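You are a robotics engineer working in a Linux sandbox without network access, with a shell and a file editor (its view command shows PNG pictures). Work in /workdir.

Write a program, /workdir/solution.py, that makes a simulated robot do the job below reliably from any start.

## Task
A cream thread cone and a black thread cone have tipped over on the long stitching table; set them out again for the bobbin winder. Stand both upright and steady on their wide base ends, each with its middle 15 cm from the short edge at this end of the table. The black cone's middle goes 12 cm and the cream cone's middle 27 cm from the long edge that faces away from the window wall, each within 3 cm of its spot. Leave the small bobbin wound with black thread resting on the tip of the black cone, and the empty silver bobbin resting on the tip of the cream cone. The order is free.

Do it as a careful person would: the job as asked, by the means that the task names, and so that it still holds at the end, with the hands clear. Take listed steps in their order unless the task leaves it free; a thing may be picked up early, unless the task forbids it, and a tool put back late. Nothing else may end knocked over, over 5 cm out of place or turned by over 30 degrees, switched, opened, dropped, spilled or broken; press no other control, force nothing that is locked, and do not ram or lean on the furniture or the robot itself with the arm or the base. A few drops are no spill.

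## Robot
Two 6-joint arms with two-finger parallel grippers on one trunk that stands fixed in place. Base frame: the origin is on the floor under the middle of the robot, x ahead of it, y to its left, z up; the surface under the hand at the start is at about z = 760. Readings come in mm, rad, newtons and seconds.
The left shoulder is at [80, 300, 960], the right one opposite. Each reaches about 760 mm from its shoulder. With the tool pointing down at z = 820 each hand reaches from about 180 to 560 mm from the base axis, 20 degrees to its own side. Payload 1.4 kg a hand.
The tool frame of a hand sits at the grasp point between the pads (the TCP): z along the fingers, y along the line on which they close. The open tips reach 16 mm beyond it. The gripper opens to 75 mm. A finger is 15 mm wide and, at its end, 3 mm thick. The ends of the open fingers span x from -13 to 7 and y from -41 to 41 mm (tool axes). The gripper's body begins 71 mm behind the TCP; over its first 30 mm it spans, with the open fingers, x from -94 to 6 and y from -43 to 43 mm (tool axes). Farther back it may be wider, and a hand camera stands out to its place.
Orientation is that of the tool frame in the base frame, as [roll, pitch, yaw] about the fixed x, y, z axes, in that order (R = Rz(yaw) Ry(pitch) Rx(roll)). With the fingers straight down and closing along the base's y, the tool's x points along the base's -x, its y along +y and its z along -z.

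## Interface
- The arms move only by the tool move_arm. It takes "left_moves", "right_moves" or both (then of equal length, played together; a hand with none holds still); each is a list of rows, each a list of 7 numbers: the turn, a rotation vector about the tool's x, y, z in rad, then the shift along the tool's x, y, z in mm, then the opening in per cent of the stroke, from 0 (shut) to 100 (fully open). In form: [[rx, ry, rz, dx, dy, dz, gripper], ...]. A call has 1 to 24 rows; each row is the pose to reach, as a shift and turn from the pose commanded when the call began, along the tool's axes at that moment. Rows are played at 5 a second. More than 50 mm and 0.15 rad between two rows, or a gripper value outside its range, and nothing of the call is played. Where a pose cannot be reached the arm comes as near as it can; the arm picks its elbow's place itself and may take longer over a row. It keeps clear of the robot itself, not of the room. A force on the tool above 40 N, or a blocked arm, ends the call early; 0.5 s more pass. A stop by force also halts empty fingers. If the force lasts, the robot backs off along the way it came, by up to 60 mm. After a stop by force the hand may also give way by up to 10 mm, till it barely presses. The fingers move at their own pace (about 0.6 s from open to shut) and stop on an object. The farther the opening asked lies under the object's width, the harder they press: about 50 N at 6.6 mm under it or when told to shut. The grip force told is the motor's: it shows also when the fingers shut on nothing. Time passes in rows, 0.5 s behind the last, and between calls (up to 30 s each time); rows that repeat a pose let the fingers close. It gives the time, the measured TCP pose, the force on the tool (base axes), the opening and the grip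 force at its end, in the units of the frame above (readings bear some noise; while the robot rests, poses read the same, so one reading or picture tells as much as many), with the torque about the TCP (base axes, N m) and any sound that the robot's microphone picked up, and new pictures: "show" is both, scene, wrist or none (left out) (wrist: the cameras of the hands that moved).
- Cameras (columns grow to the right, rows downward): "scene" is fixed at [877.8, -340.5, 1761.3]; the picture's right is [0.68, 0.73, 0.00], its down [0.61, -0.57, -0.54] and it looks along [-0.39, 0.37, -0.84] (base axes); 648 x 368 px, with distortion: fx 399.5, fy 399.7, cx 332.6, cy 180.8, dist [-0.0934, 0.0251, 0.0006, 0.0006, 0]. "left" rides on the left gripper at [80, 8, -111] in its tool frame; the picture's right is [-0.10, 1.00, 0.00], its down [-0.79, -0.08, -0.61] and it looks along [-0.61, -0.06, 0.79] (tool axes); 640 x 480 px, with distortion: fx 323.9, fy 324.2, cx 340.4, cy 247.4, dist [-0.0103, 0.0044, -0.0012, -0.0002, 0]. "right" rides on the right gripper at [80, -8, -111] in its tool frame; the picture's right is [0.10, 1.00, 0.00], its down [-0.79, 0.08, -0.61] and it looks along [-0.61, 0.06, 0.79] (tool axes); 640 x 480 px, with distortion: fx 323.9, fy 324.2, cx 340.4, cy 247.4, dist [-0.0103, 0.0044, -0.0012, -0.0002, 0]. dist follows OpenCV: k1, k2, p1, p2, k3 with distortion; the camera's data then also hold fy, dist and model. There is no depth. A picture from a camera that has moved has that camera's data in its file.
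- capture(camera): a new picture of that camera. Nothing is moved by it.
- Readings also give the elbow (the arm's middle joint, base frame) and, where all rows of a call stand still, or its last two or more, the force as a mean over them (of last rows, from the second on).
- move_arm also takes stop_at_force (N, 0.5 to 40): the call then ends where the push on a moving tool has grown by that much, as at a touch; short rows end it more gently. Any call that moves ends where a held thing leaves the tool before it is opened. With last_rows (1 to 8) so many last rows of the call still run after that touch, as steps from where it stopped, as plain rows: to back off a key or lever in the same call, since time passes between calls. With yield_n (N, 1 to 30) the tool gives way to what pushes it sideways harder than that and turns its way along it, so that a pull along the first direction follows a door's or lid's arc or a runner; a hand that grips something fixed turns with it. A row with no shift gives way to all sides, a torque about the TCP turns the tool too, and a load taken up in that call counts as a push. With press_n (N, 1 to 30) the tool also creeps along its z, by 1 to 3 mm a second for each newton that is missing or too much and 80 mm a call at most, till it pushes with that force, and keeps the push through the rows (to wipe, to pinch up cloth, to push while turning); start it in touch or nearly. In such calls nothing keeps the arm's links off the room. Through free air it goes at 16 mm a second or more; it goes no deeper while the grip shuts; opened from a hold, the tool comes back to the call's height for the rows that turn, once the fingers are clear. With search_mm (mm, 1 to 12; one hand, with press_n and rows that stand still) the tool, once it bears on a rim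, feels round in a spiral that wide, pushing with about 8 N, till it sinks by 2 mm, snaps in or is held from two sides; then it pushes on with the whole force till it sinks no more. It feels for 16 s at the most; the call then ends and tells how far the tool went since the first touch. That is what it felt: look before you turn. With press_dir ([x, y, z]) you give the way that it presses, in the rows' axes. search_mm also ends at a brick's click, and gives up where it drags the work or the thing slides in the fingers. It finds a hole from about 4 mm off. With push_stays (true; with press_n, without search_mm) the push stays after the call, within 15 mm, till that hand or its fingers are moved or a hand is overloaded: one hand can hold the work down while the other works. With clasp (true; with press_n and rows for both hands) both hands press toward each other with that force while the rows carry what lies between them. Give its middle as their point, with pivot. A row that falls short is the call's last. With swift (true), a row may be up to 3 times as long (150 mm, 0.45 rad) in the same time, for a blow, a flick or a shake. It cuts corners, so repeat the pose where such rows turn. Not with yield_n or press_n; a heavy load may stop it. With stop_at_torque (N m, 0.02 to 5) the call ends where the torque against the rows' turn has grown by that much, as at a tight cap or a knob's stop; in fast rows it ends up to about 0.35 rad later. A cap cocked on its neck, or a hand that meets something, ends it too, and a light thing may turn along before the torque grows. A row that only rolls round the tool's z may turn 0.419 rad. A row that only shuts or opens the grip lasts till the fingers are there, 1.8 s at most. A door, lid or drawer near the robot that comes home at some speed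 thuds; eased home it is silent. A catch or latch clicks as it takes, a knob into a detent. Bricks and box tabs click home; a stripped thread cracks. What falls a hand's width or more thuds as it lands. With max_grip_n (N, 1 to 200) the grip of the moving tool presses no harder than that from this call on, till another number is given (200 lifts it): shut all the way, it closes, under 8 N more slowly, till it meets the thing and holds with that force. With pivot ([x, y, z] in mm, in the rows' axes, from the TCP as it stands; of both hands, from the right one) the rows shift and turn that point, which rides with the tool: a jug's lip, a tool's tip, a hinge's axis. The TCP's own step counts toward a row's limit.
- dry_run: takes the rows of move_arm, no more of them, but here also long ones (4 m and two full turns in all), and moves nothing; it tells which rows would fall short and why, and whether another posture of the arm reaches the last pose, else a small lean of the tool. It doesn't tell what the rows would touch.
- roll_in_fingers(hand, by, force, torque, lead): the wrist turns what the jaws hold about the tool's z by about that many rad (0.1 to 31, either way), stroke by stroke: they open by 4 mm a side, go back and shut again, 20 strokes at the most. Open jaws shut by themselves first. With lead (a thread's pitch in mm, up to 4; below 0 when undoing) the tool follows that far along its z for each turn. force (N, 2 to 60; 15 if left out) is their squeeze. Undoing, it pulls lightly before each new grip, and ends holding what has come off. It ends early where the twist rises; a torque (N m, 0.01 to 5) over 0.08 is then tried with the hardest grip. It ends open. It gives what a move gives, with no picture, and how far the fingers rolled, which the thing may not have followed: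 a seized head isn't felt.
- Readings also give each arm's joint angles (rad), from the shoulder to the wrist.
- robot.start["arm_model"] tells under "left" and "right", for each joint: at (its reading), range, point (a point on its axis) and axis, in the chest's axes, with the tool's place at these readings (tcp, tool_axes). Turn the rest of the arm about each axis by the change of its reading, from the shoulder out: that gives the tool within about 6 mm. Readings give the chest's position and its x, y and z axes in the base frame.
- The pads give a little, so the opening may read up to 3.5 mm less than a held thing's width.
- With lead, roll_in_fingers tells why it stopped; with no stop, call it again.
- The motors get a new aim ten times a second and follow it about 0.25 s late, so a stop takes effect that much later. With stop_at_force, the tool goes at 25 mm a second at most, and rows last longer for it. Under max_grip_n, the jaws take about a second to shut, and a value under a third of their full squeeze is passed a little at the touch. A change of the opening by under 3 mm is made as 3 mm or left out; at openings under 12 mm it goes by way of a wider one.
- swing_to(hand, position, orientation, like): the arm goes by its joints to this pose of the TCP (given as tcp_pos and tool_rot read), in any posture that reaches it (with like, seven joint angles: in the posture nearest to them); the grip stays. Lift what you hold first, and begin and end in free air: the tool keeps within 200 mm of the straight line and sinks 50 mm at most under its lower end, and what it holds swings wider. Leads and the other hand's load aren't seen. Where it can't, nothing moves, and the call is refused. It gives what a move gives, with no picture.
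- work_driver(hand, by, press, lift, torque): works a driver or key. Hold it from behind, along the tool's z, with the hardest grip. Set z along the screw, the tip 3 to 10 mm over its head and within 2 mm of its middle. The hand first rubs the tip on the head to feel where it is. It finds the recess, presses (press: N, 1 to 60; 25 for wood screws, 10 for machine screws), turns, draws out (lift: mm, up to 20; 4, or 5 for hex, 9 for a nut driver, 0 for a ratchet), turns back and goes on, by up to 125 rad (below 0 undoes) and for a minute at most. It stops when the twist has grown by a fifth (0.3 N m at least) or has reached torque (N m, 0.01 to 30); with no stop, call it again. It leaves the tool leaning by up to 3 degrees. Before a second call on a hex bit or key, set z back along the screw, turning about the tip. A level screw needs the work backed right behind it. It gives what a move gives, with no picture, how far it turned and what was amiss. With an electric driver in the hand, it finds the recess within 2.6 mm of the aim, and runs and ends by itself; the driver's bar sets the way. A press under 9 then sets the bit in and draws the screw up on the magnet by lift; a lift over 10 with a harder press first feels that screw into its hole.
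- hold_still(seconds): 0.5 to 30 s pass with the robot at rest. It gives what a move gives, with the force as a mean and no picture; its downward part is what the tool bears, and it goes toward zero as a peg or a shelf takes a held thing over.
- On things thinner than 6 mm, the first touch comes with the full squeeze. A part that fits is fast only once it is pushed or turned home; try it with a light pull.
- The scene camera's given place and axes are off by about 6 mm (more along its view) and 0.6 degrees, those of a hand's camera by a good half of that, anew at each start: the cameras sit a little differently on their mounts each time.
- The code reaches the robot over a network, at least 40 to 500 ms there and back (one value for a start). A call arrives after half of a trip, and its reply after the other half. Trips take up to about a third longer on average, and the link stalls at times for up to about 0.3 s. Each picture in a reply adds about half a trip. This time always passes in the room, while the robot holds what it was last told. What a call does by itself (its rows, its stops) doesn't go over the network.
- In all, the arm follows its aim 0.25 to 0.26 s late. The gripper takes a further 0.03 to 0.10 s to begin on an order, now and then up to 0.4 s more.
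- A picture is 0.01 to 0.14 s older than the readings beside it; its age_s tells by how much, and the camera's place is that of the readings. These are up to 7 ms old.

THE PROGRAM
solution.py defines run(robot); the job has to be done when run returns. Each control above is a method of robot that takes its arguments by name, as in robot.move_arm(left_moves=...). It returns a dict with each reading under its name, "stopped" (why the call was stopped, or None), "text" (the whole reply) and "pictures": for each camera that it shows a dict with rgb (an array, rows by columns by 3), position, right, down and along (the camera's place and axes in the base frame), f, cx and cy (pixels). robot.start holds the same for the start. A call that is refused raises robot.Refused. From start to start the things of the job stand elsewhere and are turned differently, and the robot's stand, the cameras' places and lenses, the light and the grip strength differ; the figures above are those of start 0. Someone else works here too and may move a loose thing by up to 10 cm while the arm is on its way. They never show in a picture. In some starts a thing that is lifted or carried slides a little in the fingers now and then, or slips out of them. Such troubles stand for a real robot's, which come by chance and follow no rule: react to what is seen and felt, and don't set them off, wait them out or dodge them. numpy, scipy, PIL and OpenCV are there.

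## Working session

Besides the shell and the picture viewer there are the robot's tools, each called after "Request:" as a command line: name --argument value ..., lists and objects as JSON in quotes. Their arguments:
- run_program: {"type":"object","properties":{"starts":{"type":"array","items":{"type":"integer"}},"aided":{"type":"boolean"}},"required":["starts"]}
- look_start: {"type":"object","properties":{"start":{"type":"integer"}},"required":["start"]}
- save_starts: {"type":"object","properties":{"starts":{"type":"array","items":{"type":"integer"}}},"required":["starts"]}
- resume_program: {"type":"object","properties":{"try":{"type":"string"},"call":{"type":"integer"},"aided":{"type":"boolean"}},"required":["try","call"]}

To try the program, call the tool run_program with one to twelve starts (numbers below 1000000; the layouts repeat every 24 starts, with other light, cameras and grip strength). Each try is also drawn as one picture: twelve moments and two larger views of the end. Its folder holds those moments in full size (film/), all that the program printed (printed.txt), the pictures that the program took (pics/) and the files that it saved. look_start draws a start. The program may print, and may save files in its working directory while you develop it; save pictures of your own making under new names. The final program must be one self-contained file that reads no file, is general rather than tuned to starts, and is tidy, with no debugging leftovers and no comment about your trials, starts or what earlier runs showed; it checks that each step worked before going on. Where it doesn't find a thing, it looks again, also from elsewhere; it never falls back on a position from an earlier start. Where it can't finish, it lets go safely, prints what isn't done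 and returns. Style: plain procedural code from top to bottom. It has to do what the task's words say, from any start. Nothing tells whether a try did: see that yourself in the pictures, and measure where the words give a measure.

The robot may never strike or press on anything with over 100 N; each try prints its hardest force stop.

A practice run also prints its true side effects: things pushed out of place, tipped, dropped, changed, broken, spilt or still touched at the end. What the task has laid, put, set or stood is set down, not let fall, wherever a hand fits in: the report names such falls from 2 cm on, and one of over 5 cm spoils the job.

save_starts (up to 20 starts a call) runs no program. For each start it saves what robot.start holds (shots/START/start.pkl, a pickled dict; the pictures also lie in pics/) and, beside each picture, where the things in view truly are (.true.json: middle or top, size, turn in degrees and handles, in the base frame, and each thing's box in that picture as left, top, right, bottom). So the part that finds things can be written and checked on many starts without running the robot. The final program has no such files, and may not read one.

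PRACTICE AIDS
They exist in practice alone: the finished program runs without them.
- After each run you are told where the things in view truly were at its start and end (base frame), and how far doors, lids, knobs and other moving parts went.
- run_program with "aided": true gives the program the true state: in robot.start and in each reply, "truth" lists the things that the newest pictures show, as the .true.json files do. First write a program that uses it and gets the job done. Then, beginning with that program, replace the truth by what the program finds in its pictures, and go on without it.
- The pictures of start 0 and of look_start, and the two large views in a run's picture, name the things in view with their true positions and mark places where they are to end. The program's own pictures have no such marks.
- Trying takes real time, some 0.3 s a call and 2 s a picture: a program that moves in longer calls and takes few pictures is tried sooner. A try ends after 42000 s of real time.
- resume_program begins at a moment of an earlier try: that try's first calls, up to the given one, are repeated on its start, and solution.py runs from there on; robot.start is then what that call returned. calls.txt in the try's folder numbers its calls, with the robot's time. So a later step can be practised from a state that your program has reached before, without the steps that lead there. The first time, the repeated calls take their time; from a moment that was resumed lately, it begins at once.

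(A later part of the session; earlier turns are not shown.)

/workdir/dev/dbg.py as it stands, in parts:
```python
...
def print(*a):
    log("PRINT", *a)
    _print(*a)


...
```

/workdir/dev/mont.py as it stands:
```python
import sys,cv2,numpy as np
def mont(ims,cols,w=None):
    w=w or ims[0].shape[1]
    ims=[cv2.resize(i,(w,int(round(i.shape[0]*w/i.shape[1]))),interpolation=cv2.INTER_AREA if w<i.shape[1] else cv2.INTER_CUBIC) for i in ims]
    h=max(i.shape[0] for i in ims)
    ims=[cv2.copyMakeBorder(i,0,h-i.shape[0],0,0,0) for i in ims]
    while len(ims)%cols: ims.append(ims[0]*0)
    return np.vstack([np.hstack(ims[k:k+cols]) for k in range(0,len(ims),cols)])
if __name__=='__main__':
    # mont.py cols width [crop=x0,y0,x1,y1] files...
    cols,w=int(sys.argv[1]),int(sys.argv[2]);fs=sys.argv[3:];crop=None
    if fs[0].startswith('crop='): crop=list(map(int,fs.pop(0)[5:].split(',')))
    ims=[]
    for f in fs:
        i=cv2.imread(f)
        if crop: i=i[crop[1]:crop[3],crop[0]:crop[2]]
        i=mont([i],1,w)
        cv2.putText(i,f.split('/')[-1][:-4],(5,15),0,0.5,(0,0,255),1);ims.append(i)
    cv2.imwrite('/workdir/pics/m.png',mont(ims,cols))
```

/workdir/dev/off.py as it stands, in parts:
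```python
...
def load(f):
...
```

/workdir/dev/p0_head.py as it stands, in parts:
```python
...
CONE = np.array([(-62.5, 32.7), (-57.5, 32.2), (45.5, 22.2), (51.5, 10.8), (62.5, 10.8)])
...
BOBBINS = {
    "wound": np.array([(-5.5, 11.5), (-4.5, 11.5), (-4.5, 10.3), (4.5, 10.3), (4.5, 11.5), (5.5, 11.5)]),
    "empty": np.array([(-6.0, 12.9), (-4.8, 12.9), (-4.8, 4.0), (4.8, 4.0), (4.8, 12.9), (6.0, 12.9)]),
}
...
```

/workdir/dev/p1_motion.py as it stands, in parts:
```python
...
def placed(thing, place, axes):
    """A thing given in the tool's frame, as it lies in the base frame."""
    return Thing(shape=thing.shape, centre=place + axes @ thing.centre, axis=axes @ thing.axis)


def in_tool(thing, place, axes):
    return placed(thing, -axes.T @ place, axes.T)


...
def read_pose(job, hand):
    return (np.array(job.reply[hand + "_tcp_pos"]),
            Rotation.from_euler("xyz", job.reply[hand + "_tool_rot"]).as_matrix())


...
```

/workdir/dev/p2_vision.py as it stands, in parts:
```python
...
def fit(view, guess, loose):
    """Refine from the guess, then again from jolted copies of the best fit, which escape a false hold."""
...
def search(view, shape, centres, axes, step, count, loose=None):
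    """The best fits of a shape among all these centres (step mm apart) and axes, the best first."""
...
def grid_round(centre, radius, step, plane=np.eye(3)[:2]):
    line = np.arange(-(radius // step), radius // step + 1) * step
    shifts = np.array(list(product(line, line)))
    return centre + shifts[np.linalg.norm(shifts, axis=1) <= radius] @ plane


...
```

```bash
cd /workdir/dev; cat p3_find.py; cat t94.py; cat off.py; cat dbg.py
```

```text
# ---------------------------------------------------------------- what the pictures show

def colours_at(view, points):
    """The colours at these points; NaN where the picture does not show them."""
    pixels = project(view, points)
    shown = in_picture(view, pixels) & (sample(view.hidden, pixels) == 0)
    return np.where(shown[..., None], sample(view.rgb, pixels), np.nan)


def white_in(view):
    pixels = view.rgb[::4, ::4].reshape(-1, 3)
    return np.median(pixels[pixels.min(1) >= np.percentile(pixels.min(1), 85)], axis=0)


def is_coloured(view, colours):
    """Whether these are strong colours, once the camera's colour cast is taken out."""
    white = white_in(view)
    colours = colours * white.mean() / white
    return colours.max(-1) - colours.min(-1) > 0.3 * (colours.max(-1) + 25.0)


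def step_up(view, points, inward):
    """How much lighter a picture is a step inward of these points than outward; 0 where it does not show them."""
    inner, outer = (colours_at(view, points + sign * inward).mean(-1) for sign in (1, -1))
    return np.nan_to_num((inner - outer) / (inner + outer + 60.0))


def rough_table_in(view):
    """The corner where the near short edge meets the long edge away from the window, and the table's axes."""
    origin, white = np.array([0.0, 450.0, TABLE_Z]), np.percentile(view.rgb.mean(2), 95)
    along, across = np.arange(80.0, 800.0, 4.0), np.arange(0.0, 1200.0, 4.0)
    grid = np.stack(np.broadcast_arrays(along[:, None], across, 0.0), -1)
    width, options = int(TABLE_WIDTH / 4.0), []
    for angle in np.radians(np.arange(-15.0, 15.1, 1.5)):
        axes = np.diag([1.0, -1.0, 1.0]) @ turn("z", angle)
        points = origin + grid @ axes
        end, side = (np.tanh(5 * step_up(view, points, 8.0 * axes[k])) for k in (0, 1))
        end = np.cumsum(end * np.nan_to_num(colours_at(view, points + 20.0 * axes[0]).mean(-1) / white) ** 2, 1)
        side = np.cumsum(side[::-1], 0)[::-1]
        window_side = 0.6 * side[:, width:]  # it counts less, since the rail may look like it
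        score = (end[:, width:] - end[:, :-width] + side[:, :-width] - window_side)[:len(along) // 2]
        options.append((score.max(), points[np.unravel_index(score.argmax(), score.shape)], axes))
    return max(options, key=lambda option: option[0])[1:]


def table_in(view):
    """The table's corner and axes, fitted to the two edges there; None unless both are plain to see."""
    corner, axes = rough_table_in(view)
    short, long = np.arange(15.0, TABLE_WIDTH - 10.0, 6.0), np.arange(15.0, 370.0, 6.0)
    edge, runs = np.repeat([0, 1], [len(short), len(long)]), np.r_[short, long]
    slopes = np.column_stack([1 - edge, edge, runs * (2 * edge - 1)])
    for reach in (32.0, 12.0, 6.0):
        offsets, inward = np.arange(-reach, reach + 0.1, 0.5), axes[edge, None]
        rim = corner + runs[:, None] * axes[1 - edge]
        steps = step_up(view, rim[:, None] + offsets[:, None] * inward, 2.5 * inward)
        misses = offsets[steps.argmax(1)]
        weights = found = (steps.max(1) > 0.1) & (np.abs(misses) < reach)
        for _ in range(6):
            shift = np.linalg.lstsq(slopes * weights[:, None], misses * weights, rcond=None)[0]
            weights = found / np.hypot(1, (slopes @ shift - misses) / 1.5)
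        corner, axes = corner + shift[:2] @ axes[:2], axes @ turn("z", shift[2])
    shown = np.bincount(edge, np.isfinite(colours_at(view, rim)[:, 0]))
    if np.any(np.bincount(edge, found) < np.maximum(0.6 * shown, 10)):
        return None
    return corner - TOP_INSET * (axes[0] + axes[1]), axes


def lightness(view, points):
    """From -1 where a picture is dark to 1 where it is as light as the table; NaN where it does not show the points."""
    return np.tanh(4.0 * (colours_at(view, points).mean(-1) / np.percentile(view.rgb[::4, ::4].mean(2), 95) - 0.6))


def edge_near(view, rim, inward, reach):
    """The straight edge of the table's top that a picture shows near this line of points, and where it is plain."""
    offsets, span = np.linspace(-reach, reach, 61), (2.5 + reach / 20) * inward
    places = rim[:, None] + offsets[:, None] * inward
    steps = np.nan_to_num(lightness(view, places + span) - lightness(view, places - span))
    light_outside = np.nancumsum(np.maximum(lightness(view, places), 0.0), axis=1) * reach / 750
    ends = np.nonzero(np.abs(offsets - offsets[:, None]) < 0.3 * level_distance(rim[0], rim[-1]))
    rows, lines = np.arange(len(rim)), np.rint(np.linspace(*ends, len(rim))).astype(int).T
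    best = lines[(steps - light_outside)[rows, lines].sum(1).argmax()]
    return offsets[best], steps[rows, best] > 0.3


def set_right(job, view):
    """Shift and turn a hand's view till the table's three edges lie where it shows them; gives whether they do."""
    short, long = np.arange(15.0, TABLE_WIDTH - 10.0, 6.0), np.arange(15.0, 360.0, 4.0)
    rims = [on_table(job, *edge, -BEVEL) for edge in ((0.0, short), (long, 0.0), (long, TABLE_WIDTH))]
    inwards = job.table_axes[[0, 1, 1]] * [[1.0], [1.0], [-1.0]]
    position, axes, change, stiffness = view.position, view.axes, np.zeros(6), np.diag(9.0 / TABLE_LOOSENESS ** 2)
    for reach in np.geomspace(140.0, 6.0, 6):
        slopes, misses = [], []
        for rim, inward in zip(rims, inwards):
            offsets, plain = edge_near(view, rim, inward, reach)
            rays = (rim + np.outer(offsets, inward) - view.position)[plain]
            gains = np.outer(rays @ inward / rays[:, 2], UP) - inward
            slopes.append(np.hstack([gains, np.cross(rays, gains)]))
            misses.append(offsets[plain])
        slope, miss = np.vstack(slopes), np.hstack(misses)
        change = change + np.linalg.solve(slope.T @ slope + stiffness, slope.T @ miss - stiffness @ change)
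        view.position, view.axes = position + change[:3], Rotation.from_rotvec(change[3:]).apply(axes)
    view.hand = None  # its place no longer hangs on the hand's readings
    return min(map(len, misses)) >= 35 and np.linalg.norm(change[:3]) < 60.0


def table_grid(job, step):
    """Places on the part of the table that the arms can work on, and a little beyond its edges."""
    along, across = np.meshgrid(np.arange(-25.0, 580.0, step), np.arange(-25.0, TABLE_WIDTH, step))
    return on_table(job, along.ravel(), across.ravel())


def clutter_in(job, view):
    """Balls for the coloured things on the table: they stand wherever a whole column looks coloured."""
    places = table_grid(job, 25.0)
    places = places[table_margin(job, places) > 0]
    taken = places[is_coloured(view, colours_at(view, places[:, None] + np.outer([6, 40, 75], UP))).all(1)]
    return np.vstack([balls(taken + height * UP, 20.0) for height in (20.0, 50.0, 80.0, 105.0)])


def band_pixels(view, thing, lower, upper):
    """Pixels that show a round thing between two rims (height, radius)."""
    towards = unit(np.cross(thing.axis, np.cross(view.position - thing.centre, thing.axis)))
    angles = np.linspace(-np.pi, np.pi, 36, endpoint=False)[:, None]
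    outward = np.cos(angles) * towards + np.sin(angles) * np.cross(thing.axis, towards)
    normals = unit((upper[0] - lower[0]) * outward + (lower[1] - upper[1]) * thing.axis)
    points = np.array([thing.centre + height * thing.axis + radius * outward
                       for height, radius in np.linspace(lower, upper, 8)[1:-1]])
    pixels = project(view, points[np.sum(unit(view.position - points) * normals, -1) > 0.3])
    return pixels[in_picture(view, pixels) & (sample(view.hidden, pixels) == 0)]


def is_plain(view, thing):
    """Whether a fit looks as plain as a cone's side or a bobbin's top, unlike print or a heap of things."""
    pixels = band_pixels(view, thing, *(CONE[1:3] if thing.shape is CONE else [(5.75, 9.5), (5.75, 0.0)]))
    return np.sum(np.linalg.norm(sample(view.edges, pixels), axis=-1) > 1.5) < max(len(pixels) / 3, 4)


def cone_name(view, cone):
    """'black' or 'cream', by how light and how yellow the thread is beside the table; None if it is neither."""
    thread = sample(view.rgb, np.vstack([band_pixels(view, cone, *CONE[k:k + 2]) for k in (1, 2)]))
    if len(thread) < 9 or is_coloured(view, np.median(thread, axis=0)):
        return None
    white = white_in(view)
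    not_overexposed = view.rgb[(view.rgb.max(2) < 245) & (view.rgb.min(2) > 0.55 * white.min())]
    cast = np.median(np.vstack([not_overexposed, white]), axis=0)
    red, green, blue = np.median(thread, axis=0) / cast * cast.mean() / white.mean()
    creaminess = (red + green + blue) / 3 + 5.0 * ((red + green) / 2 - blue)
    return "black" if creaminess < 0.34 else "cream" if creaminess > 0.39 else None


def sound_fits(view, found, apart):
    """Those of these fits that are good, the best first, without any that is the same thing again."""
    kept = []
    for thing in sorted(found, key=lambda thing: -thing.merit):
        off_rays = [np.cross(thing.centre - other.centre, unit(other.centre - view.position)) for other in kept]
        if thing.score > FIRST_MATCH and is_plain(view, thing) and all(np.linalg.norm(v) > apart for v in off_rays):
            kept.append(thing)
    return kept


def cones_in(view, places):
    """The cones that lie or stand on these places of the table."""
    colours = colours_at(view, places + LYING_HEIGHT * UP)
    grey = places[np.isfinite(colours[:, 0]) & ~is_coloured(view, colours)]
    lying = [lying_axis(heading) for heading in np.radians(np.arange(0, 360, 9))]
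    return sound_fits(view, search(view, CONE, grey + LYING_HEIGHT * UP, lying, 6.0, 6)
                      + search(view, CONE, places + CONE[-1, 0] * UP, [UP], 6.0, 3), 38.0)


def bobbins_in(view, places):
    return sound_fits(view, search(view, SOME_BOBBIN, places + SOME_BOBBIN[-1, 0] * UP, [UP], 2.5, 7), 16.0)


def is_side_view(view, thing):
    return unit(view.position - thing.centre)[2] < np.sin(np.radians(22.0))


def sight(view, thing, radius):
    """Where a picture shows a thing that should be within this radius of its noted place; else None.

    From the side a bobbin shows which one it is, and then its size tells how far off it is.
    """
    is_cone = thing.shape is CONE
    if not is_cone and is_side_view(view, thing):
        ray = unit(thing.centre - view.position)
        centres = grid_round(thing.centre, radius, 2.0, np.linalg.svd(ray[None])[2][1:])
        found = [bobbin for shape, depth in product(BOBBINS.values(), (-14.0, 0.0, 14.0))
                 for bobbin in search(view, shape, centres + depth * ray, [UP], 2.0, 1, SIDE_LOOSENESS)]
    else:
        found, step = [fit(view, thing, looseness(view, thing.centre))], 4.0 if is_cone else 2.0
        axes = [thing.axis] if stands(thing) else [turn("z", angle) @ thing.axis for angle in (-0.1, 0.0, 0.1)]
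        if found[0].score < 0.6:
            found += search(view, thing.shape, grid_round(thing.centre, radius, step), axes, step, 2)
        if is_cone and max(other.score for other in found) < FIRST_MATCH:  # the hands see it at different heights
            too_high = thing.centre[2] - TABLE_Z - (CONE[-1, 0] if stands(thing) else LYING_HEIGHT)
            found += search(view, CONE, grid_round(thing.centre - too_high * UP, radius, step), axes, step, 2)
    for other in sorted(found, key=lambda other: -other.score):
        doubt = np.interp(level_distance(other.centre, thing.centre), (15.0, 55.0), (BOBBIN_MATCH, FIRST_MATCH))
        if other.score > (CONE_MATCH if is_cone else doubt) and is_plain(view, other):
            return other
    return None


def bobbin_on_tip(view, cone, name):
    """The bobbin that rests on this cone's tip; else None. Off the middle, the bare tip may look like one."""
    seat = seat_on(cone)
    for bobbin in search(view, BOBBINS[name], grid_round(seat, 12.0, 2.0), [cone.axis], 2.0, 3,
                         np.array([10.0, 10.0, 1.5, 0.02, 0.02, 0.2])):
        off_middle = np.linalg.norm(bobbin.centre - seat)
        if off_middle < 13.0 and bobbin.score > TIP_MATCH + 0.01 * off_middle:
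            return bobbin
    return None


def hide(view, cone):
    """Keep a cone, and what may rest on its tip, from being taken for something else."""
    heights = np.array([-52.0, -38.0, -22.0, -5.0, 12.0, 30.0, 52.0, 64.0])
    cover(view, balls(cone.centre + np.outer(heights, cone.axis), [32, 31, 30, 28, 26, 25, 15, 16]))


def take_in(job, view):
    """Note the clutter, cones and bobbins that a hand's picture shows; gives the names of the things seen.

    The bobbins look alike: each gets the name of the nearest one known, and the fingers tell later which it is.
    """
    def in_sight(places):
        return places[np.linalg.norm(places - view.position, axis=1) < 2.0 * (view.position[2] - TABLE_Z) + 60.0]

    job.clutter["hand"] = clutter_in(job, view)
    view, seen = SimpleNamespace(**{**vars(view), "hidden": view.hidden.copy()}), {}
    settled = {name: job.things[name] for name in SPOTS if name in job.done}
    for name, noted in settled.items():
        cone = sight(view, noted, 35.0)
        if cone is not None and cone_name(view, cone) in (name, None):
            seen[name] = cone
            hide(view, cone)
    if SPOTS.keys() - seen.keys():
        for cone in cones_in(view, in_sight(table_grid(job, 6.0))):
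            name = cone_name(view, cone)
            if name is not None and level_distance(cone.centre, settled.get(name, cone).centre) < 160.0:
                seen.setdefault(name, cone)
            hide(view, cone)
    for name in settled.keys() - seen.keys():
        hide(view, settled[name])
    for bobbin in bobbins_in(view, in_sight(table_grid(job, 2.5))):
        apart = {name: level_distance(job.things[name].centre, bobbin.centre) if name in job.things else 90.0
                 for name in CONE_OF if name not in (*job.done, *seen, job.held)}
        if apart and min(apart.values()) < 140.0:
            seen[min(apart, key=apart.get)] = bobbin
    job.things.update(seen)
    for name, noted in settled.items():
        if level_distance(job.things[name].centre, noted.centre) > MOST_SCATTER or not stands(job.things[name]):
            job.done.discard(name)
    if settled.keys() - job.done:
        raise Setback("a cone that stood on its spot has been moved")
    return seen.keys()


# ---------------------------------------------------------------- looking round

def find_table(job):
    """Find the table in the scene camera's picture; if the arms are in the way, they move and it looks again."""
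    for shifts in ((0.0, 0.0), (110.0, 110.0), (-110.0, 110.0)):
        for hand, shift in zip(SIDE, shifts):
            park(job, hand, np.array([0.0, shift, 0.0]))
        view = look(job, "scene")
        table = table_in(view)
        if table is not None:
            job.corner, job.table_axes = table
            post = on_table(job, *RAIL_POST, np.arange(0.0, RAIL_HEIGHT, 20.0))
            bar = on_table(job, np.arange(RAIL_POST[0], 800.0, 20.0), RAIL_POST[1], RAIL_HEIGHT)
            job.rail = balls(np.vstack([post, bar]), 25.0)
< truncated lines 274-322 >
..._at(job, target, side, height)
        if view is not None and name in take_in(job, view):
            return True
    job.last_seen.pop(name, None)
    return False


def hunt_lost(job, names):
    """Look for those of these things that are not where they were, so that the arms can keep off them."""
    for name in names:
        if name in job.last_seen and name not in (*job.things, *job.done, job.held):
            hunt(job, name)


def views_of(job, name, hand=None):
    """Pictures of a standing cone, one by one: from where this hand is, then from several sides."""
    if hand is not None:
        yield look(job, hand)
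    for side in LOOKING_SIDES:
        view = look_at(job, job.things[name].centre + 20.0 * UP, side, 190.0)
        if view is not None:
            yield view


def overview_poses(job, across):
    """Poses high over the table's end, the best first; the trunk must not hide the short edge from the camera."""
    back = min(160.0, 2.0 * (on_table(job, 0.0, across)[0] - 175.0))
    for hand, height in product(("right", "left"), np.arange(400.0, 290.0, -10.0)):
        axes = tool_axes(0.0, np.arctan2(back, height) - 0.14)
        place = on_table(job, -back, across, height) - axes @ CAMERA_IN_TOOL
        if room_at(job, hand, [place], axes, STROKE, obstacles(job, hand)) > 15.0:
            yield hand, place, axes


def overviews(job, name):
    """Pictures of a cone's spot and the table's whole end, one by one, each set right by the table's edges."""
    for across in OVERVIEWS[name]:
        view = look_from(job, overview_poses(job, across))
        if view is not None and set_right(job, view):
            yield view


def footing(view, cone):
    """How well the foot of a standing cone fits: an edge belongs at its rim, and none across the thread above it."""
    towards = unit((view.position - cone.centre) * [1, 1, 0])
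    outward = np.array([turn("z", angle) @ towards for angle in np.linspace(-0.8, 0.8, 9)])[:, None]
    heights = np.arange(-65.0, 21.0, 2.5)[:, None]
    pixels = project(view, cone.centre + heights * UP + np.interp(heights, *CONE.T) * outward)
    match = edge_match(sample(view.edges, pixels), unit(pixels[:, -1:] - pixels[:, :1]))
    match *= sample(view.hidden, pixels) == 0
    return np.mean(match[:, :5].max(1) - match[:, 8:].max(1))


def upright(cone):
    """This cone as it would stand on the table."""
    return Thing(shape=CONE, centre=cone.centre * [1, 1, 0] + (TABLE_Z + CONE[-1, 0]) * UP, axis=UP)


def place_in_scene(job, cone):
    """Where on the table the scene camera shows this cone, which a hand holds upright on it; else None."""
    view = look(job, "scene")
    found = search(view, CONE, grid_round(upright(cone).centre, 40.0, 3.0), [UP], 3.0, 5)
    seen = max(found, key=lambda other: other.merit + 0.3 * footing(view, other), default=None)
    return seen.centre if seen and seen.score > HELD_MATCH else None


def place_in_overview(job, name):
    """Where on the table an overview shows this standing cone; else None."""
    for view in overviews(job, name):
        seen = sight(view, upright(job.things[name]), 70.0)
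        if seen is not None:
            return seen.centre
    return None


def shift_spots(job, read, shown):
    """Shift the spots by as much as a hand reads a cone off its place on the table; gives whether that is plausible."""
    plausible = shown is not None and level_distance(read, shown) < MOST_SHIFT
    if plausible:
        job.spot_shift = (read - shown) * [1, 1, 0]
    return plausible
import t90,off,re
from t90 import *
src=open('old10/p3_find.py').read()
exec(re.search(r'def sight\(.*?\n\n\n',src,re.S).group(0).replace('def sight','def sight_old'),vars(off))
r0=pickle.load(open('/workdir/shots/0/start.pkl','rb'))
def cam_in_tool(hand):
    p=r0['pictures'][hand];R=Rotation.from_euler('xyz',r0[hand+'_tool_rot']).as_matrix()
    return np.array([p['right'],p['down'],p['along']])@R, R.T@(np.array(p['position'])-r0[hand+'_tcp_pos'])
def vw(run,n,hand,op,err=None):
    t90.D=f'/workdir/runs/{run}/pics/';v=make_view(pic(f'{n:03d}_{hand}'));C,o=cam_in_tool(hand)
    u,_,w=np.linalg.svd(v.axes.T@C);axes=u@w;place=v.position-axes@o
    if err is None: return mount_error(v,place,axes,op)
    v.position=v.position+axes@err;v.hand=place
    finger=FINGER_CORNERS+[0,op/2,0]
    for c in (finger,finger*[1,-1,1],BODY_CORNERS): cv2.fillConvexPoly(v.hidden,cv2.convexHull(np.round(project(v,place+c@axes.T)).astype(np.int32)),1)
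    v.hidden=cv2.dilate(v.hidden,np.ones((5,5),np.uint8))
    return v,place,axes
def sh(t): return f'({getattr(t,"score",0):.2f} {t.centre} {(100*t.axis).round()})'
def replay(run,hand,pre,loads,tips,cone,height,old,load0=None):
    E=[e for e in (vw(run,n,hand,op) for n,op in pre) if e is not None];err=np.median(E,axis=0);print('mount',err,len(E))
    cur={}
    off.look=lambda job,h:cur['v'];off.read_pose=lambda job,h:(cur['p'],cur['a'])
    if old: keep=off.sight;off.sight=off.sight_old
    job=NS(reply={hand+'_opening':23.0},held='wound',load={hand:load0},things={'black':cone},done=set(),last_seen={})
    ims=[]
    for k,n in enumerate(loads+tips):
        cur['v'],cur['p'],cur['a']=vw(run,n,hand,23.0,err)
        if job.load[hand] is None: job.load[hand]=Thing(shape=BOBBINS['wound'],centre=np.array([4.,0,11]),axis=cur['a'].T@UP)
        if n in loads: off.check_load(job,hand);print(n,'load',sh(job.load[hand]));continue
        p=off.place_over_tip(job,hand,height if tips.index(n)>=2 else None)
        print(n,cur['p'],'load',sh(job.load[hand]),'cone',sh(job.things['black']),'->',p-cur['p'])
        ims.append(draw(cur['v'],[job.things['black'],placed(job.load[hand],cur['p'],cur['a'])],3,(340,170,150,170),str(n)))
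    if old: off.sight=keep
    return ims
if __name__=='__main__':
    ims=[]
    for old in (1,0):
        ims+=replay('046_start529','left',[(n,75.0) for n in (20,24,27,31,51,100,104)]+[(n,48.0) for n in (107,111,118)],[124,127],[129,135,141,149,155],Thing(shape=CONE,centre=np.array([399,70,822.5]),axis=UP),905.9,old)
    save(ims,5)
import sys,glob,pickle,json,time
sys.path.insert(0,'/workdir/dev')
from mont import mont
import os
for _p in ('p0_head','p1_motion','p2_vision','p3_find','p4_job'):
    if os.path.exists(f'/workdir/dev/{_p}.py'): exec(compile(open(f'/workdir/dev/{_p}.py').read(),_p,'exec'))
np.set_printoptions(precision=1,suppress=True,linewidth=220)
NS=SimpleNamespace
def true_corner(s):
    t=json.load(open(f'/workdir/shots/{s%24}/pics/000_scene.true.json'))['things']
    b=t[1]['centre'];return np.array([250+50*round((b[0]-634)/50),150+50*round((b[1]-65)/50),760.])
MOUNTS={}
def fake(r,s):
    job=NS(reply=r,robot=NS(capture=lambda camera:r),mount_errors=MOUNTS.setdefault(s,{h:[] for h in SIDE}),load={h:None for h in SIDE},scene_shift=np.zeros(3),corner=true_corner(s),table_axes=np.diag([1.,-1,1]),cones={},bobbins=[],clutter=np.zeros((0,4)))
    job.rail=balls(np.vstack([on_table(job,*RAIL_POST,np.arange(0,450,20.0)),on_table(job,np.arange(100,900,20.0),RAIL_POST[1],450)]),25)
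    return job
def snapview(f):
    r=pickle.load(open(f,'rb'));job=fake(r,int(f.split('start')[-1].split('/')[0].split('_')[0]))
    return job,look(job,list(r['pictures'])[0]),r.get('truth')
def startview(s,cam='scene'):
    r=pickle.load(open(f'/workdir/shots/{s}/start.pkl','rb'));job=fake(r,s)
    return job,look(job,cam),json.load(open(f'/workdir/shots/{s}/pics/000_scene.true.json'))['things']
def draw(view,things,k=2,crop=None,text=''):
    im=view.rgb[...,::-1].copy()
    e=view.hidden-cv2.erode(view.hidden,np.ones((3,3),np.uint8));im[e>0]=(255,128,0)
    im=cv2.resize(im,None,fx=k,fy=k,interpolation=cv2.INTER_CUBIC)
    for t,c in zip(things,[(0,0,255),(0,200,0),(255,0,255),(0,200,255)]*5):
        for p in outline_in_picture(view,t)[1]: cv2.circle(im,tuple(np.round(((p+.5)*k-.5)).astype(int).tolist()),1,c,-1)
    if crop is not None:
        im=cv2.getRectSubPix(im,(int(crop[2]*k),int(crop[3]*k)),(float(crop[0]*k),float(crop[1]*k)))
    cv2.putText(im,text,(4,14),0,0.5,(255,0,0),1)
    return im
def save(ims,cols,w=None): cv2.imwrite('/workdir/pics/m.png',mont(ims,cols,w))
def load(f):
    d=pickle.load(open(f,'rb'));job=NS(**d['job']);v=NS(**d['view'])
    if not hasattr(job,'spot_shift'): job.spot_shift=np.zeros(3)
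    v.rgb=cv2.imdecode(d['rgb'],1);v.hidden=cv2.imdecode(d['hidden'],0);v.edges=sharp_edges(v.rgb);v.glare=glare_in(v.rgb)
    for t in [*job.things.values(),*[l for l in job.load.values() if l]]:
        if len(t.shape)==len(CONE): t.shape=CONE
    for t in job.things.values():
        if t.shape is not CONE: t.shape=SOME_BOBBIN
    T=[t for t in d['truth'] or [] if 'centre' in t and ('cone' in t['name'] or 'bobbin' in t['name'])]
    return job,v,T
def hand_views(pat='01[123]_*'): return [f for f in sorted(glob.glob(f'/workdir/runs/{pat}/v*.pkl')) if '_scene_' not in f]
def vf(run,n): return glob.glob(f'/workdir/runs/*{run}/v{n:03d}_*')[0]
def remask(job,v,hand):
    v.hidden[:]=0
    for h in SIDE:
        place,axes=read_pose(job,h);opening=job.reply[h+'_opening']
        if h==hand:
            finger = FINGER_CORNERS + [0, opening / 2, 0]
            for corners in (finger, finger * [1, -1, 1], BODY_CORNERS):
                cv2.fillConvexPoly(v.hidden, cv2.convexHull(np.round(project(v, place + corners @ axes.T)).astype(np.int32)), 1)
        else: cover(v, arm_balls(h, joints_for(h, place, axes), opening))
    v.hidden = cv2.dilate(v.hidden, np.ones((5, 5), np.uint8))


import pickle, time, copy
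np.set_printoptions(precision=1, suppress=True, linewidth=220)
_D = SimpleNamespace(n=0, job=None, t0=time.time(), truth=None, fits=[])
_print = print


def log(*a):
    with open("log.txt", "a") as f:
        _print((f"[{_D.job.reply['time_s']:.0f}|{time.time() - _D.t0:.0f}] " if _D.job else "") + " ".join(map(str, a)).replace("np.float64", "").replace("array", ""), file=f)


def print(*a):
    log("PRINT", *a)
    _print(*a)


def _s(t):
    if t is None:
        return "None"
    return f"({getattr(t, 'score', 0):.2f} {t.centre} ax {(100 * t.axis).round().astype(int)})"


def _wrap(name, before=None, after=None):
    f = globals()[name]

    def g(*a, **k):
        if hasattr(a[0], "robot"):
            _D.job = a[0]
        if before:
            log(name, before(*a, **k))
        r = f(*a, **k)
        if after:
            log(name, "->", after(r, *a, **k))
        return r
    globals()[name] = g


_follow = follow


def follow(job, hand, poses, pace=30.0, **o):
    _D.job = job
    try:
        _follow(job, hand, poses, pace, **o)
    finally:
        r = job.reply
        ex = {a: b for a, b in r.items() if not a.startswith(("left_", "right_", "chest", "left joints", "right joints")) and a not in ("pictures", "truth", "text", "taken", "time_s", "stopped")}
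        if "leant on" in r["text"] or r["stopped"]:
            log("TEXT", r["stopped"], [l for l in r["text"].split("\n") if "leant" in l])
        p, R = read_pose(job, hand)
        log("      mv", hand, len(poses), "at", p, "defl", p - job.aim[hand][0], "F", r[hand + "_force"], "q2 %.2f" % joints_for(hand, p, R)[2], "op", r[hand + "_opening"], r[hand + "_grasp_force"], ("EXTRA", ex) if ex else "")


_look = look


def look(job, camera):
    _D.job = job
    robot, got = job.robot, {}
    smalls = []

    def capture(camera):
        got["r"] = robot.capture(camera=camera)
        smalls.append(cv2.resize(np.asarray(got["r"]["pictures"][camera]["rgb"], np.float32).mean(2), (160, 120), interpolation=cv2.INTER_AREA))
        return got["r"]
    job.robot = SimpleNamespace(capture=capture, hold_still=robot.hold_still)
    try:
        view = _look(job, camera)
    finally:
        job.robot = robot
    import inspect
    tag = [f.function for f in inspect.stack(0)[1:7] if f.function not in ("g", "look_at", "look_from", "views_of", "place_in_overview")][0]
    state = {k: v for k, v in vars(job).items() if k != "robot"}
    state["reply"] = {k: v for k, v in job.reply.items() if k not in ("pictures", "arm_model", "truth")}
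    v = {k: x for k, x in vars(view).items() if k not in ("edges", "rgb", "hidden", "glare")}
    pickle.dump(dict(job=state, view=v, rgb=cv2.imencode(".png", view.rgb)[1], hidden=cv2.imencode(".png", view.hidden)[1], truth=got["r"].get("truth")), open(f"v{_D.n:03d}_{camera}_{tag}.pkl", "wb"))
    log(f"  LOOK {_D.n} {camera} {tag}", [int(100 * np.percentile(np.abs(a / a.mean() - b / b.mean()), 99)) for a, b in zip(smalls, smalls[1:])], "TRUE " + "; ".join(f"{t['name'][:6]} {t['centre']} {t['tilt']}" for t in got["r"]["truth"] if "centre" in t and ('cone' in t['name'] or 'bobbin' in t['name'])) if got["r"].get("truth") else "")
    _D.n += 1
    _D.fits = []
    return view


_wrap("table_in", after=lambda r, v: r and (r[0], np.degrees(r[1][0, 1])))
_wrap("cones_in", after=lambda r, v, *a: " ".join(_s(t) + str(cone_name(v, t)) for t in r if t.score > .25))
_wrap("bobbins_in", after=lambda r, v, *a: " ".join(_s(t) for t in r))
_wrap("place_over_tip", after=lambda r, job, h, height=None: (height, r - read_pose(job, h)[0]))
_wrap("reach_round", after=lambda r, job, n, g: _s(in_tool(r, *read_pose(job, g.hand))))
_wrap("cone_in_way", after=lambda r, job, n: r)
_wrap("name_by_feel", after=lambda r, job, n, w: (n, w, r))
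_fit = fit


def fit(view, guess, loose):
    _D.fits.append(_fit(view, guess, loose))
    return _D.fits[-1]


_wrap("take_in", after=lambda r, job, v: (list(r), "clutter", len(job.clutter["hand"]) // 4, "mounts", {h: len(m) for h, m in job.mount_errors.items()}))
_wrap("sight", after=lambda r, v, t, rad: _s(r) + (f" moved {r.centre - t.centre}" if r else f" {[round(t.score, 2) for t in _D.fits[-3:]]}"))
_wrap("bobbin_on_tip", after=lambda r, v, c, n: _s(r) + (f" off {r.centre - seat_on(c)}" if r else ""))
_wrap("plan_grasp", after=lambda g, job, n, e, hs: g and f"{n} {e} {g.hand} cost {g.cost:.2f} {g.place} head {np.degrees(heading_of(g.axes)):.0f} lean {np.degrees(np.arccos(-g.axes[2, 2])):.0f} op {g.opening} room {room_at(job, g.hand, [g.place], g.axes, g.opening, obstacles(job, g.hand, [n])):.0f}")
_wrap("carry", after=lambda r, job, h, e: r and f"{e} {r[0]} head {np.degrees(heading_of(r[1])):.0f} lean {np.degrees(np.arccos(-r[1][2, 2])):.0f}")
_wrap("check_load", after=lambda r, job, h: (_s(job.load[h]), [round(t.score, 2) for t in _D.fits]))
_wrap("set_right", after=lambda r, job, v: (r, v.position))
_wrap("shift_spots", after=lambda r, job, a, b: (r, "shift", job.spot_shift, b is not None and {n: (b - on_table(job, *SPOTS[n]))[:2] for n in SPOTS if level_distance(b, on_table(job, *SPOTS[n])) < 80}))
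for _n in ("attend_to", "hunt", "pick_up", "put_aside", "let_go", "recover", "review", "touch_down", "check_cone", "check_bobbin", "check_spot"):
    _wrap(_n, before=lambda job, *a: "=== " + " ".join(str(x) for x in a if not isinstance(x, np.ndarray)))
_run = run


def run(robot):
    try:
        _run(robot)
    finally:
        log("END", _D.job.done, _D.job.attempts)
```

```bash
cd /workdir; ls runs | tail -80 | tr '\n' ' '; echo; ls runs/041_start468 | head -80 | tr '\n' ' '; grep -h "check_load" runs/041_start468/log.txt | head -30; nproc
```

```text
040_start415 040_start416 040_start417 040_start418 040_start419 041_start468 041_start469 041_start470 041_start471 041_start472 041_start473 041_start474 041_start475 041_start476 041_start477 041_start478 041_start479 042_start480 042_start481 042_start482 042_start483 042_start484 042_start485 042_start486 042_start487 042_start488 042_start489 042_start490 042_start491 043_start492 043_start493 043_start494 043_start495 043_start496 043_start497 043_start498 043_start499 043_start500 043_start501 043_start502 043_start503 044_start504 044_start505 044_start506 044_start507 044_start508 044_start509 044_start510 044_start511 044_start512 044_start513 044_start514 044_start515 045_start510 045_start516 045_start517 045_start518 045_start519 045_start520 045_start521 045_start522 045_start523 045_start524 045_start525 045_start526 046_start527 046_start528 046_start529 046_start530 046_start531 046_start532 046_start533 046_start535 046_start536 046_start537 046_start538 046_start539 047_start531 048_start531 049_start529 
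calls.txt film film.png log.txt pics printed.txt solution.py v000_scene_find_table.pkl v001_right_survey.pkl v002_right_survey.pkl v003_right_survey.pkl v004_right_look_closely.pkl v005_right_hover_over.pkl v006_right_reach_round.pkl v007_right_reach_round.pkl v008_right_reach_round.pkl v009_right_check_load.pkl v010_right_check_load.pkl v011_left_look_closely.pkl v012_left_hover_over.pkl v013_left_reach_round.pkl v014_left_reach_round.pkl v015_left_check_load.pkl v016_left_check_load.pkl v017_scene_place_in_scene.pkl v018_left_check_cone.pkl v019_right_overviews.pkl v020_right_look_closely.pkl v021_right_hover_over.pkl v022_right_reach_round.pkl v023_right_reach_round.pkl v024_right_reach_round.pkl v025_right_check_load.pkl v026_right_check_load.pkl v027_right_look_closely.pkl v028_right_hover_over.pkl v029_right_reach_round.pkl v030_right_reach_round.pkl v031_right_check_load.pkl v032_right_check_load.pkl v033_scene_place_in_scene.pkl v034_right_check_load.pkl v035_scene_place_in_scene.pkl v036_right_check_cone.pkl v037_right_check_cone.pkl v038_right_overviews.pkl v039_right_look_closely.pkl v040_right_hover_over.pkl v041_right_reach_round.pkl v042_right_reach_round.pkl v043_right_check_load.pkl v044_right_check_load.pkl v045_right_check_load.pkl v046_right_check_load.pkl v047_right_check_load.pkl v048_right_check_load.pkl v049_right_check_bobbin.pkl v050_right_look_closely.pkl v051_right_hover_over.pkl v052_right_reach_round.pkl v053_right_reach_round.pkl v054_right_reach_round.pkl v055_right_check_load.pkl v056_right_check_load.pkl v057_right_check_load.pkl v058_right_check_load.pkl v059_right_check_load.pkl v060_right_check_load.pkl v061_right_check_bobbin.pkl v062_right_check_bobbin.pkl v063_right_check_bobbin.pkl v064_right_overviews.pkl v065_right_overviews.pkl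 [65|175]   LOOK 9 right check_load [6] TRUE thread [633.0, -50.0, 787.0] 96; thread [634.0, 65.0, 787.0] 96; empty  [504.0, -98.0, 766.0] 0; bobbin [394.0, 92.0, 790.0] 0
[65|175] check_load -> ('(0.00 [-0.7  0.8 12.3] ax [-25   1 -97])', [(0.7)])
[71|192]   LOOK 10 right check_load [1] TRUE thread [633.0, -50.0, 787.0] 96; thread [634.0, 65.0, 787.0] 96; empty  [504.0, -98.0, 766.0] 0; bobbin [450.0, -227.0, 805.0] 2; thread [797.0, -290.0, 822.0] 0; thread [877.0, -290.0, 822.0] 0
[71|192] check_load -> ('(0.00 [-0.3  0.2 13.1] ax [-25   2 -97])', [(0.71)])
[109|280]   LOOK 15 left check_load [2] TRUE thread [633.0, -50.0, 787.0] 96; thread [625.0, 71.0, 813.0] 93; empty  [504.0, -98.0, 766.0] 0; bobbin [449.0, -227.0, 765.0] 0; thread [797.0, -290.0, 822.0] 0
[109|280] check_load -> ('(0.00 [-6.9  2.5 13.6] ax [ 76  -1 -65])', [(0.76)])
[117|299]   LOOK 16 left check_load [1] TRUE thread [633.0, -50.0, 787.0] 96; thread [396.0, 37.0, 849.0] 3; empty  [504.0, -98.0, 766.0] 0; bobbin [449.0, -227.0, 765.0] 0
[117|299] check_load -> ('(0.00 [-6.7  2.2 13.7] ax [ 76  -1 -65])', [(0.87)])
[171|412]   LOOK 25 right check_load [20] TRUE thread [633.0, -50.0, 787.0] 96; thread [397.0, 37.0, 822.0] 0; empty  [504.0, -99.0, 792.0] 0; bobbin [449.0, -227.0, 765.0] 0; thread [797.0, -290.0, 822.0] 0; thread [877.0, -290.0, 822.0] 0
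[171|412] check_load -> ('(0.00 [-0.5  0.1 12.5] ax [-25  -1 -97])', [(0.75)])
[174|422]   LOOK 26 right check_load [4] TRUE thread [633.0, -50.0, 787.0] 96; thread [397.0, 37.0, 822.0] 0; empty  [497.0, -49.0, 803.0] 1; bobbin [449.0, -227.0, 765.0] 0; thread [797.0, -290.0, 822.0] 0
[174|422] check_load -> ('(0.00 [-0.7  0.4 12.6] ax [-26   0 -97])', [(0.75)])
[206|495]   LOOK 31 right check_load [1] TRUE thread [624.0, -56.0, 812.0] 93; thread [397.0, 37.0, 822.0] 0; empty  [495.0, -49.0, 766.0] 0; bobbin [449.0, -227.0, 765.0] 0; thread [797.0, -290.0, 822.0] 0; thread [877.0, -290.0, 822.0] 0
[206|495] check_load -> ('(0.00 [-6.7  0.4 15.2] ax [ 75   0 -67])', [(0.82)])
[212|512]   LOOK 32 right check_load [1] TRUE thread [391.0, -126.0, 855.0] 3; thread [397.0, 37.0, 822.0] 0; empty  [495.0, -49.0, 766.0] 0; bobbin [449.0, -227.0, 765.0] 0; thread [797.0, -290.0, 822.0] 0
[212|512] check_load -> ('(0.00 [-8.8 -1.2 16.8] ax [ 74   0 -67])', [(0.81)])
[221|538]   LOOK 34 right check_load [1] TRUE thread [403.0, -119.0, 859.0] 4; thread [397.0, 37.0, 822.0] 0; empty  [495.0, -49.0, 766.0] 0; bobbin [449.0, -227.0, 765.0] 0; thread [797.0, -290.0, 822.0] 0
[221|538] check_load -> ('(0.00 [-8.7 -0.9 16.2] ax [ 75   0 -67])', [(0.83)])
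[268|649]   LOOK 43 right check_load [3] TRUE thread [405.0, -118.0, 822.0] 0; thread [397.0, 37.0, 822.0] 0; empty  [495.0, -49.0, 766.0] 0; bobbin [450.0, -226.0, 794.0] 0; thread [797.0, -290.0, 822.0] 0; thread [877.0, -290.0, 822.0] 0
[268|649] check_load -> ('(0.00 [ 4.6 -0.5 11.2] ax [-26   0 -97])', [(0.74)])
[278|678]   LOOK 44 right check_load [22] TRUE thread [405.0, -118.0, 822.0] 0; thread [397.0, 37.0, 822.0] 0; empty  [495.0, -49.0, 766.0] 0; bobbin [399.0, 36.0, 924.0] 0
[278|678] check_load -> ('(0.00 [6.6 0.5 9.7] ax [-27   1 -96])', [(0.76)])
[278|681]   LOOK 45 right check_load [1] TRUE thread [405.0, -118.0, 822.0] 0; thread [397.0, 37.0, 822.0] 0; empty  [495.0, -49.0, 766.0] 0; bobbin [398.0, 36.0, 924.0] 0
[278|681] check_load -> ('(0.00 [ 6.1 -0.1 10.1] ax [-27   0 -96])', [(0.75)])
[282|692]   LOOK 46 right check_load [22] TRUE thread [405.0, -118.0, 822.0] 0; thread [397.0, 37.0, 822.0] 0; empty  [495.0, -49.0, 766.0] 0; bobbin [395.0, 35.0, 905.0] 0
[282|692] check_load -> ('(0.00 [ 5.4 -0.6  9.6] ax [-27   1 -96])', [(0.71)])
[287|707]   LOOK 47 right check_load [12] TRUE thread [405.0, -118.0, 822.0] 0; thread [397.0, 37.0, 822.0] 0; empty  [495.0, -49.0, 766.0] 0; bobbin [394.0, 34.0, 891.0] 0
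[287|707] check_load -> ('(0.00 [ 3.9 -0.1 11.3] ax [-25   0 -97])', [(0.73)])
[291|721]   LOOK 48 right check_load [1] TRUE thread [405.0, -118.0, 822.0] 0; thread [397.0, 37.0, 822.0] 0; empty  [495.0, -49.0, 766.0] 0; bobbin [398.0, 39.0, 891.0] 1
[291|721] check_load -> ('(0.00 [ 2.8 -0.9 12.4] ax [-25   0 -97])', [(0.68)])
2
```

```bash
cd /workdir/dev; cat > t140.py <<'EOF'
from off import *
import off
from multiprocessing import Pool
fs=[f for f in sorted(glob.glob('/workdir/runs/0[234][0-9]_*/v*_check_load.pkl'))]
def one(f):
    try:
        d=pickle.load(open(f,'rb'))
        hand=f.split('_')[-3]
        ld=d['job']['load'][hand]
        if ld is None or len(ld.shape)==len(CONE): return None
        job,v,T=load(f)
    except Exception as e: return None
    place,axes=read_pose(job,hand)
    ld=job.load[hand];ld.shape=BOBBINS[job.held]
    pl,loose=placed(ld,place,axes),np.array([6.,6,6,.1,.1,.1])
    f0=fit(v,pl,loose)
    out=[(f0.score,in_tool(f0,place,axes))]
    if f0.score<0.56:
        swung = Rotation.from_rotvec(np.outer(np.arange(-0.5, 0.51, 0.1), axes[:, 1])).apply(pl.axis)
        for t in search(v,pl.shape,grid_round(pl.centre,10,2.,axes.T[::2]),swung,2.,2,loose): out.append((t.score,in_tool(t,place,axes)))
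    tr=min([t for t in T if 'bobbin' in t['name']],key=lambda t:np.linalg.norm(t['centre']-pl.centre),default=None)
    return f,job.held,(ld.centre,ld.axis),[(s,t.centre,t.axis) for s,t in out],axes,place,tr and (tr['centre'],tr['tilt'])
if __name__=='__main__':
    print(len(fs))
    R=[r for r in Pool(2).imap(one,fs,8) if r]
    pickle.dump(R,open('loads140.pkl','wb'));print(len(R))
EOF
time python3 t140.py
```

```text
2611
1853
real	4m32.620s
user	8m24.071s
sys	0m17.110s
```

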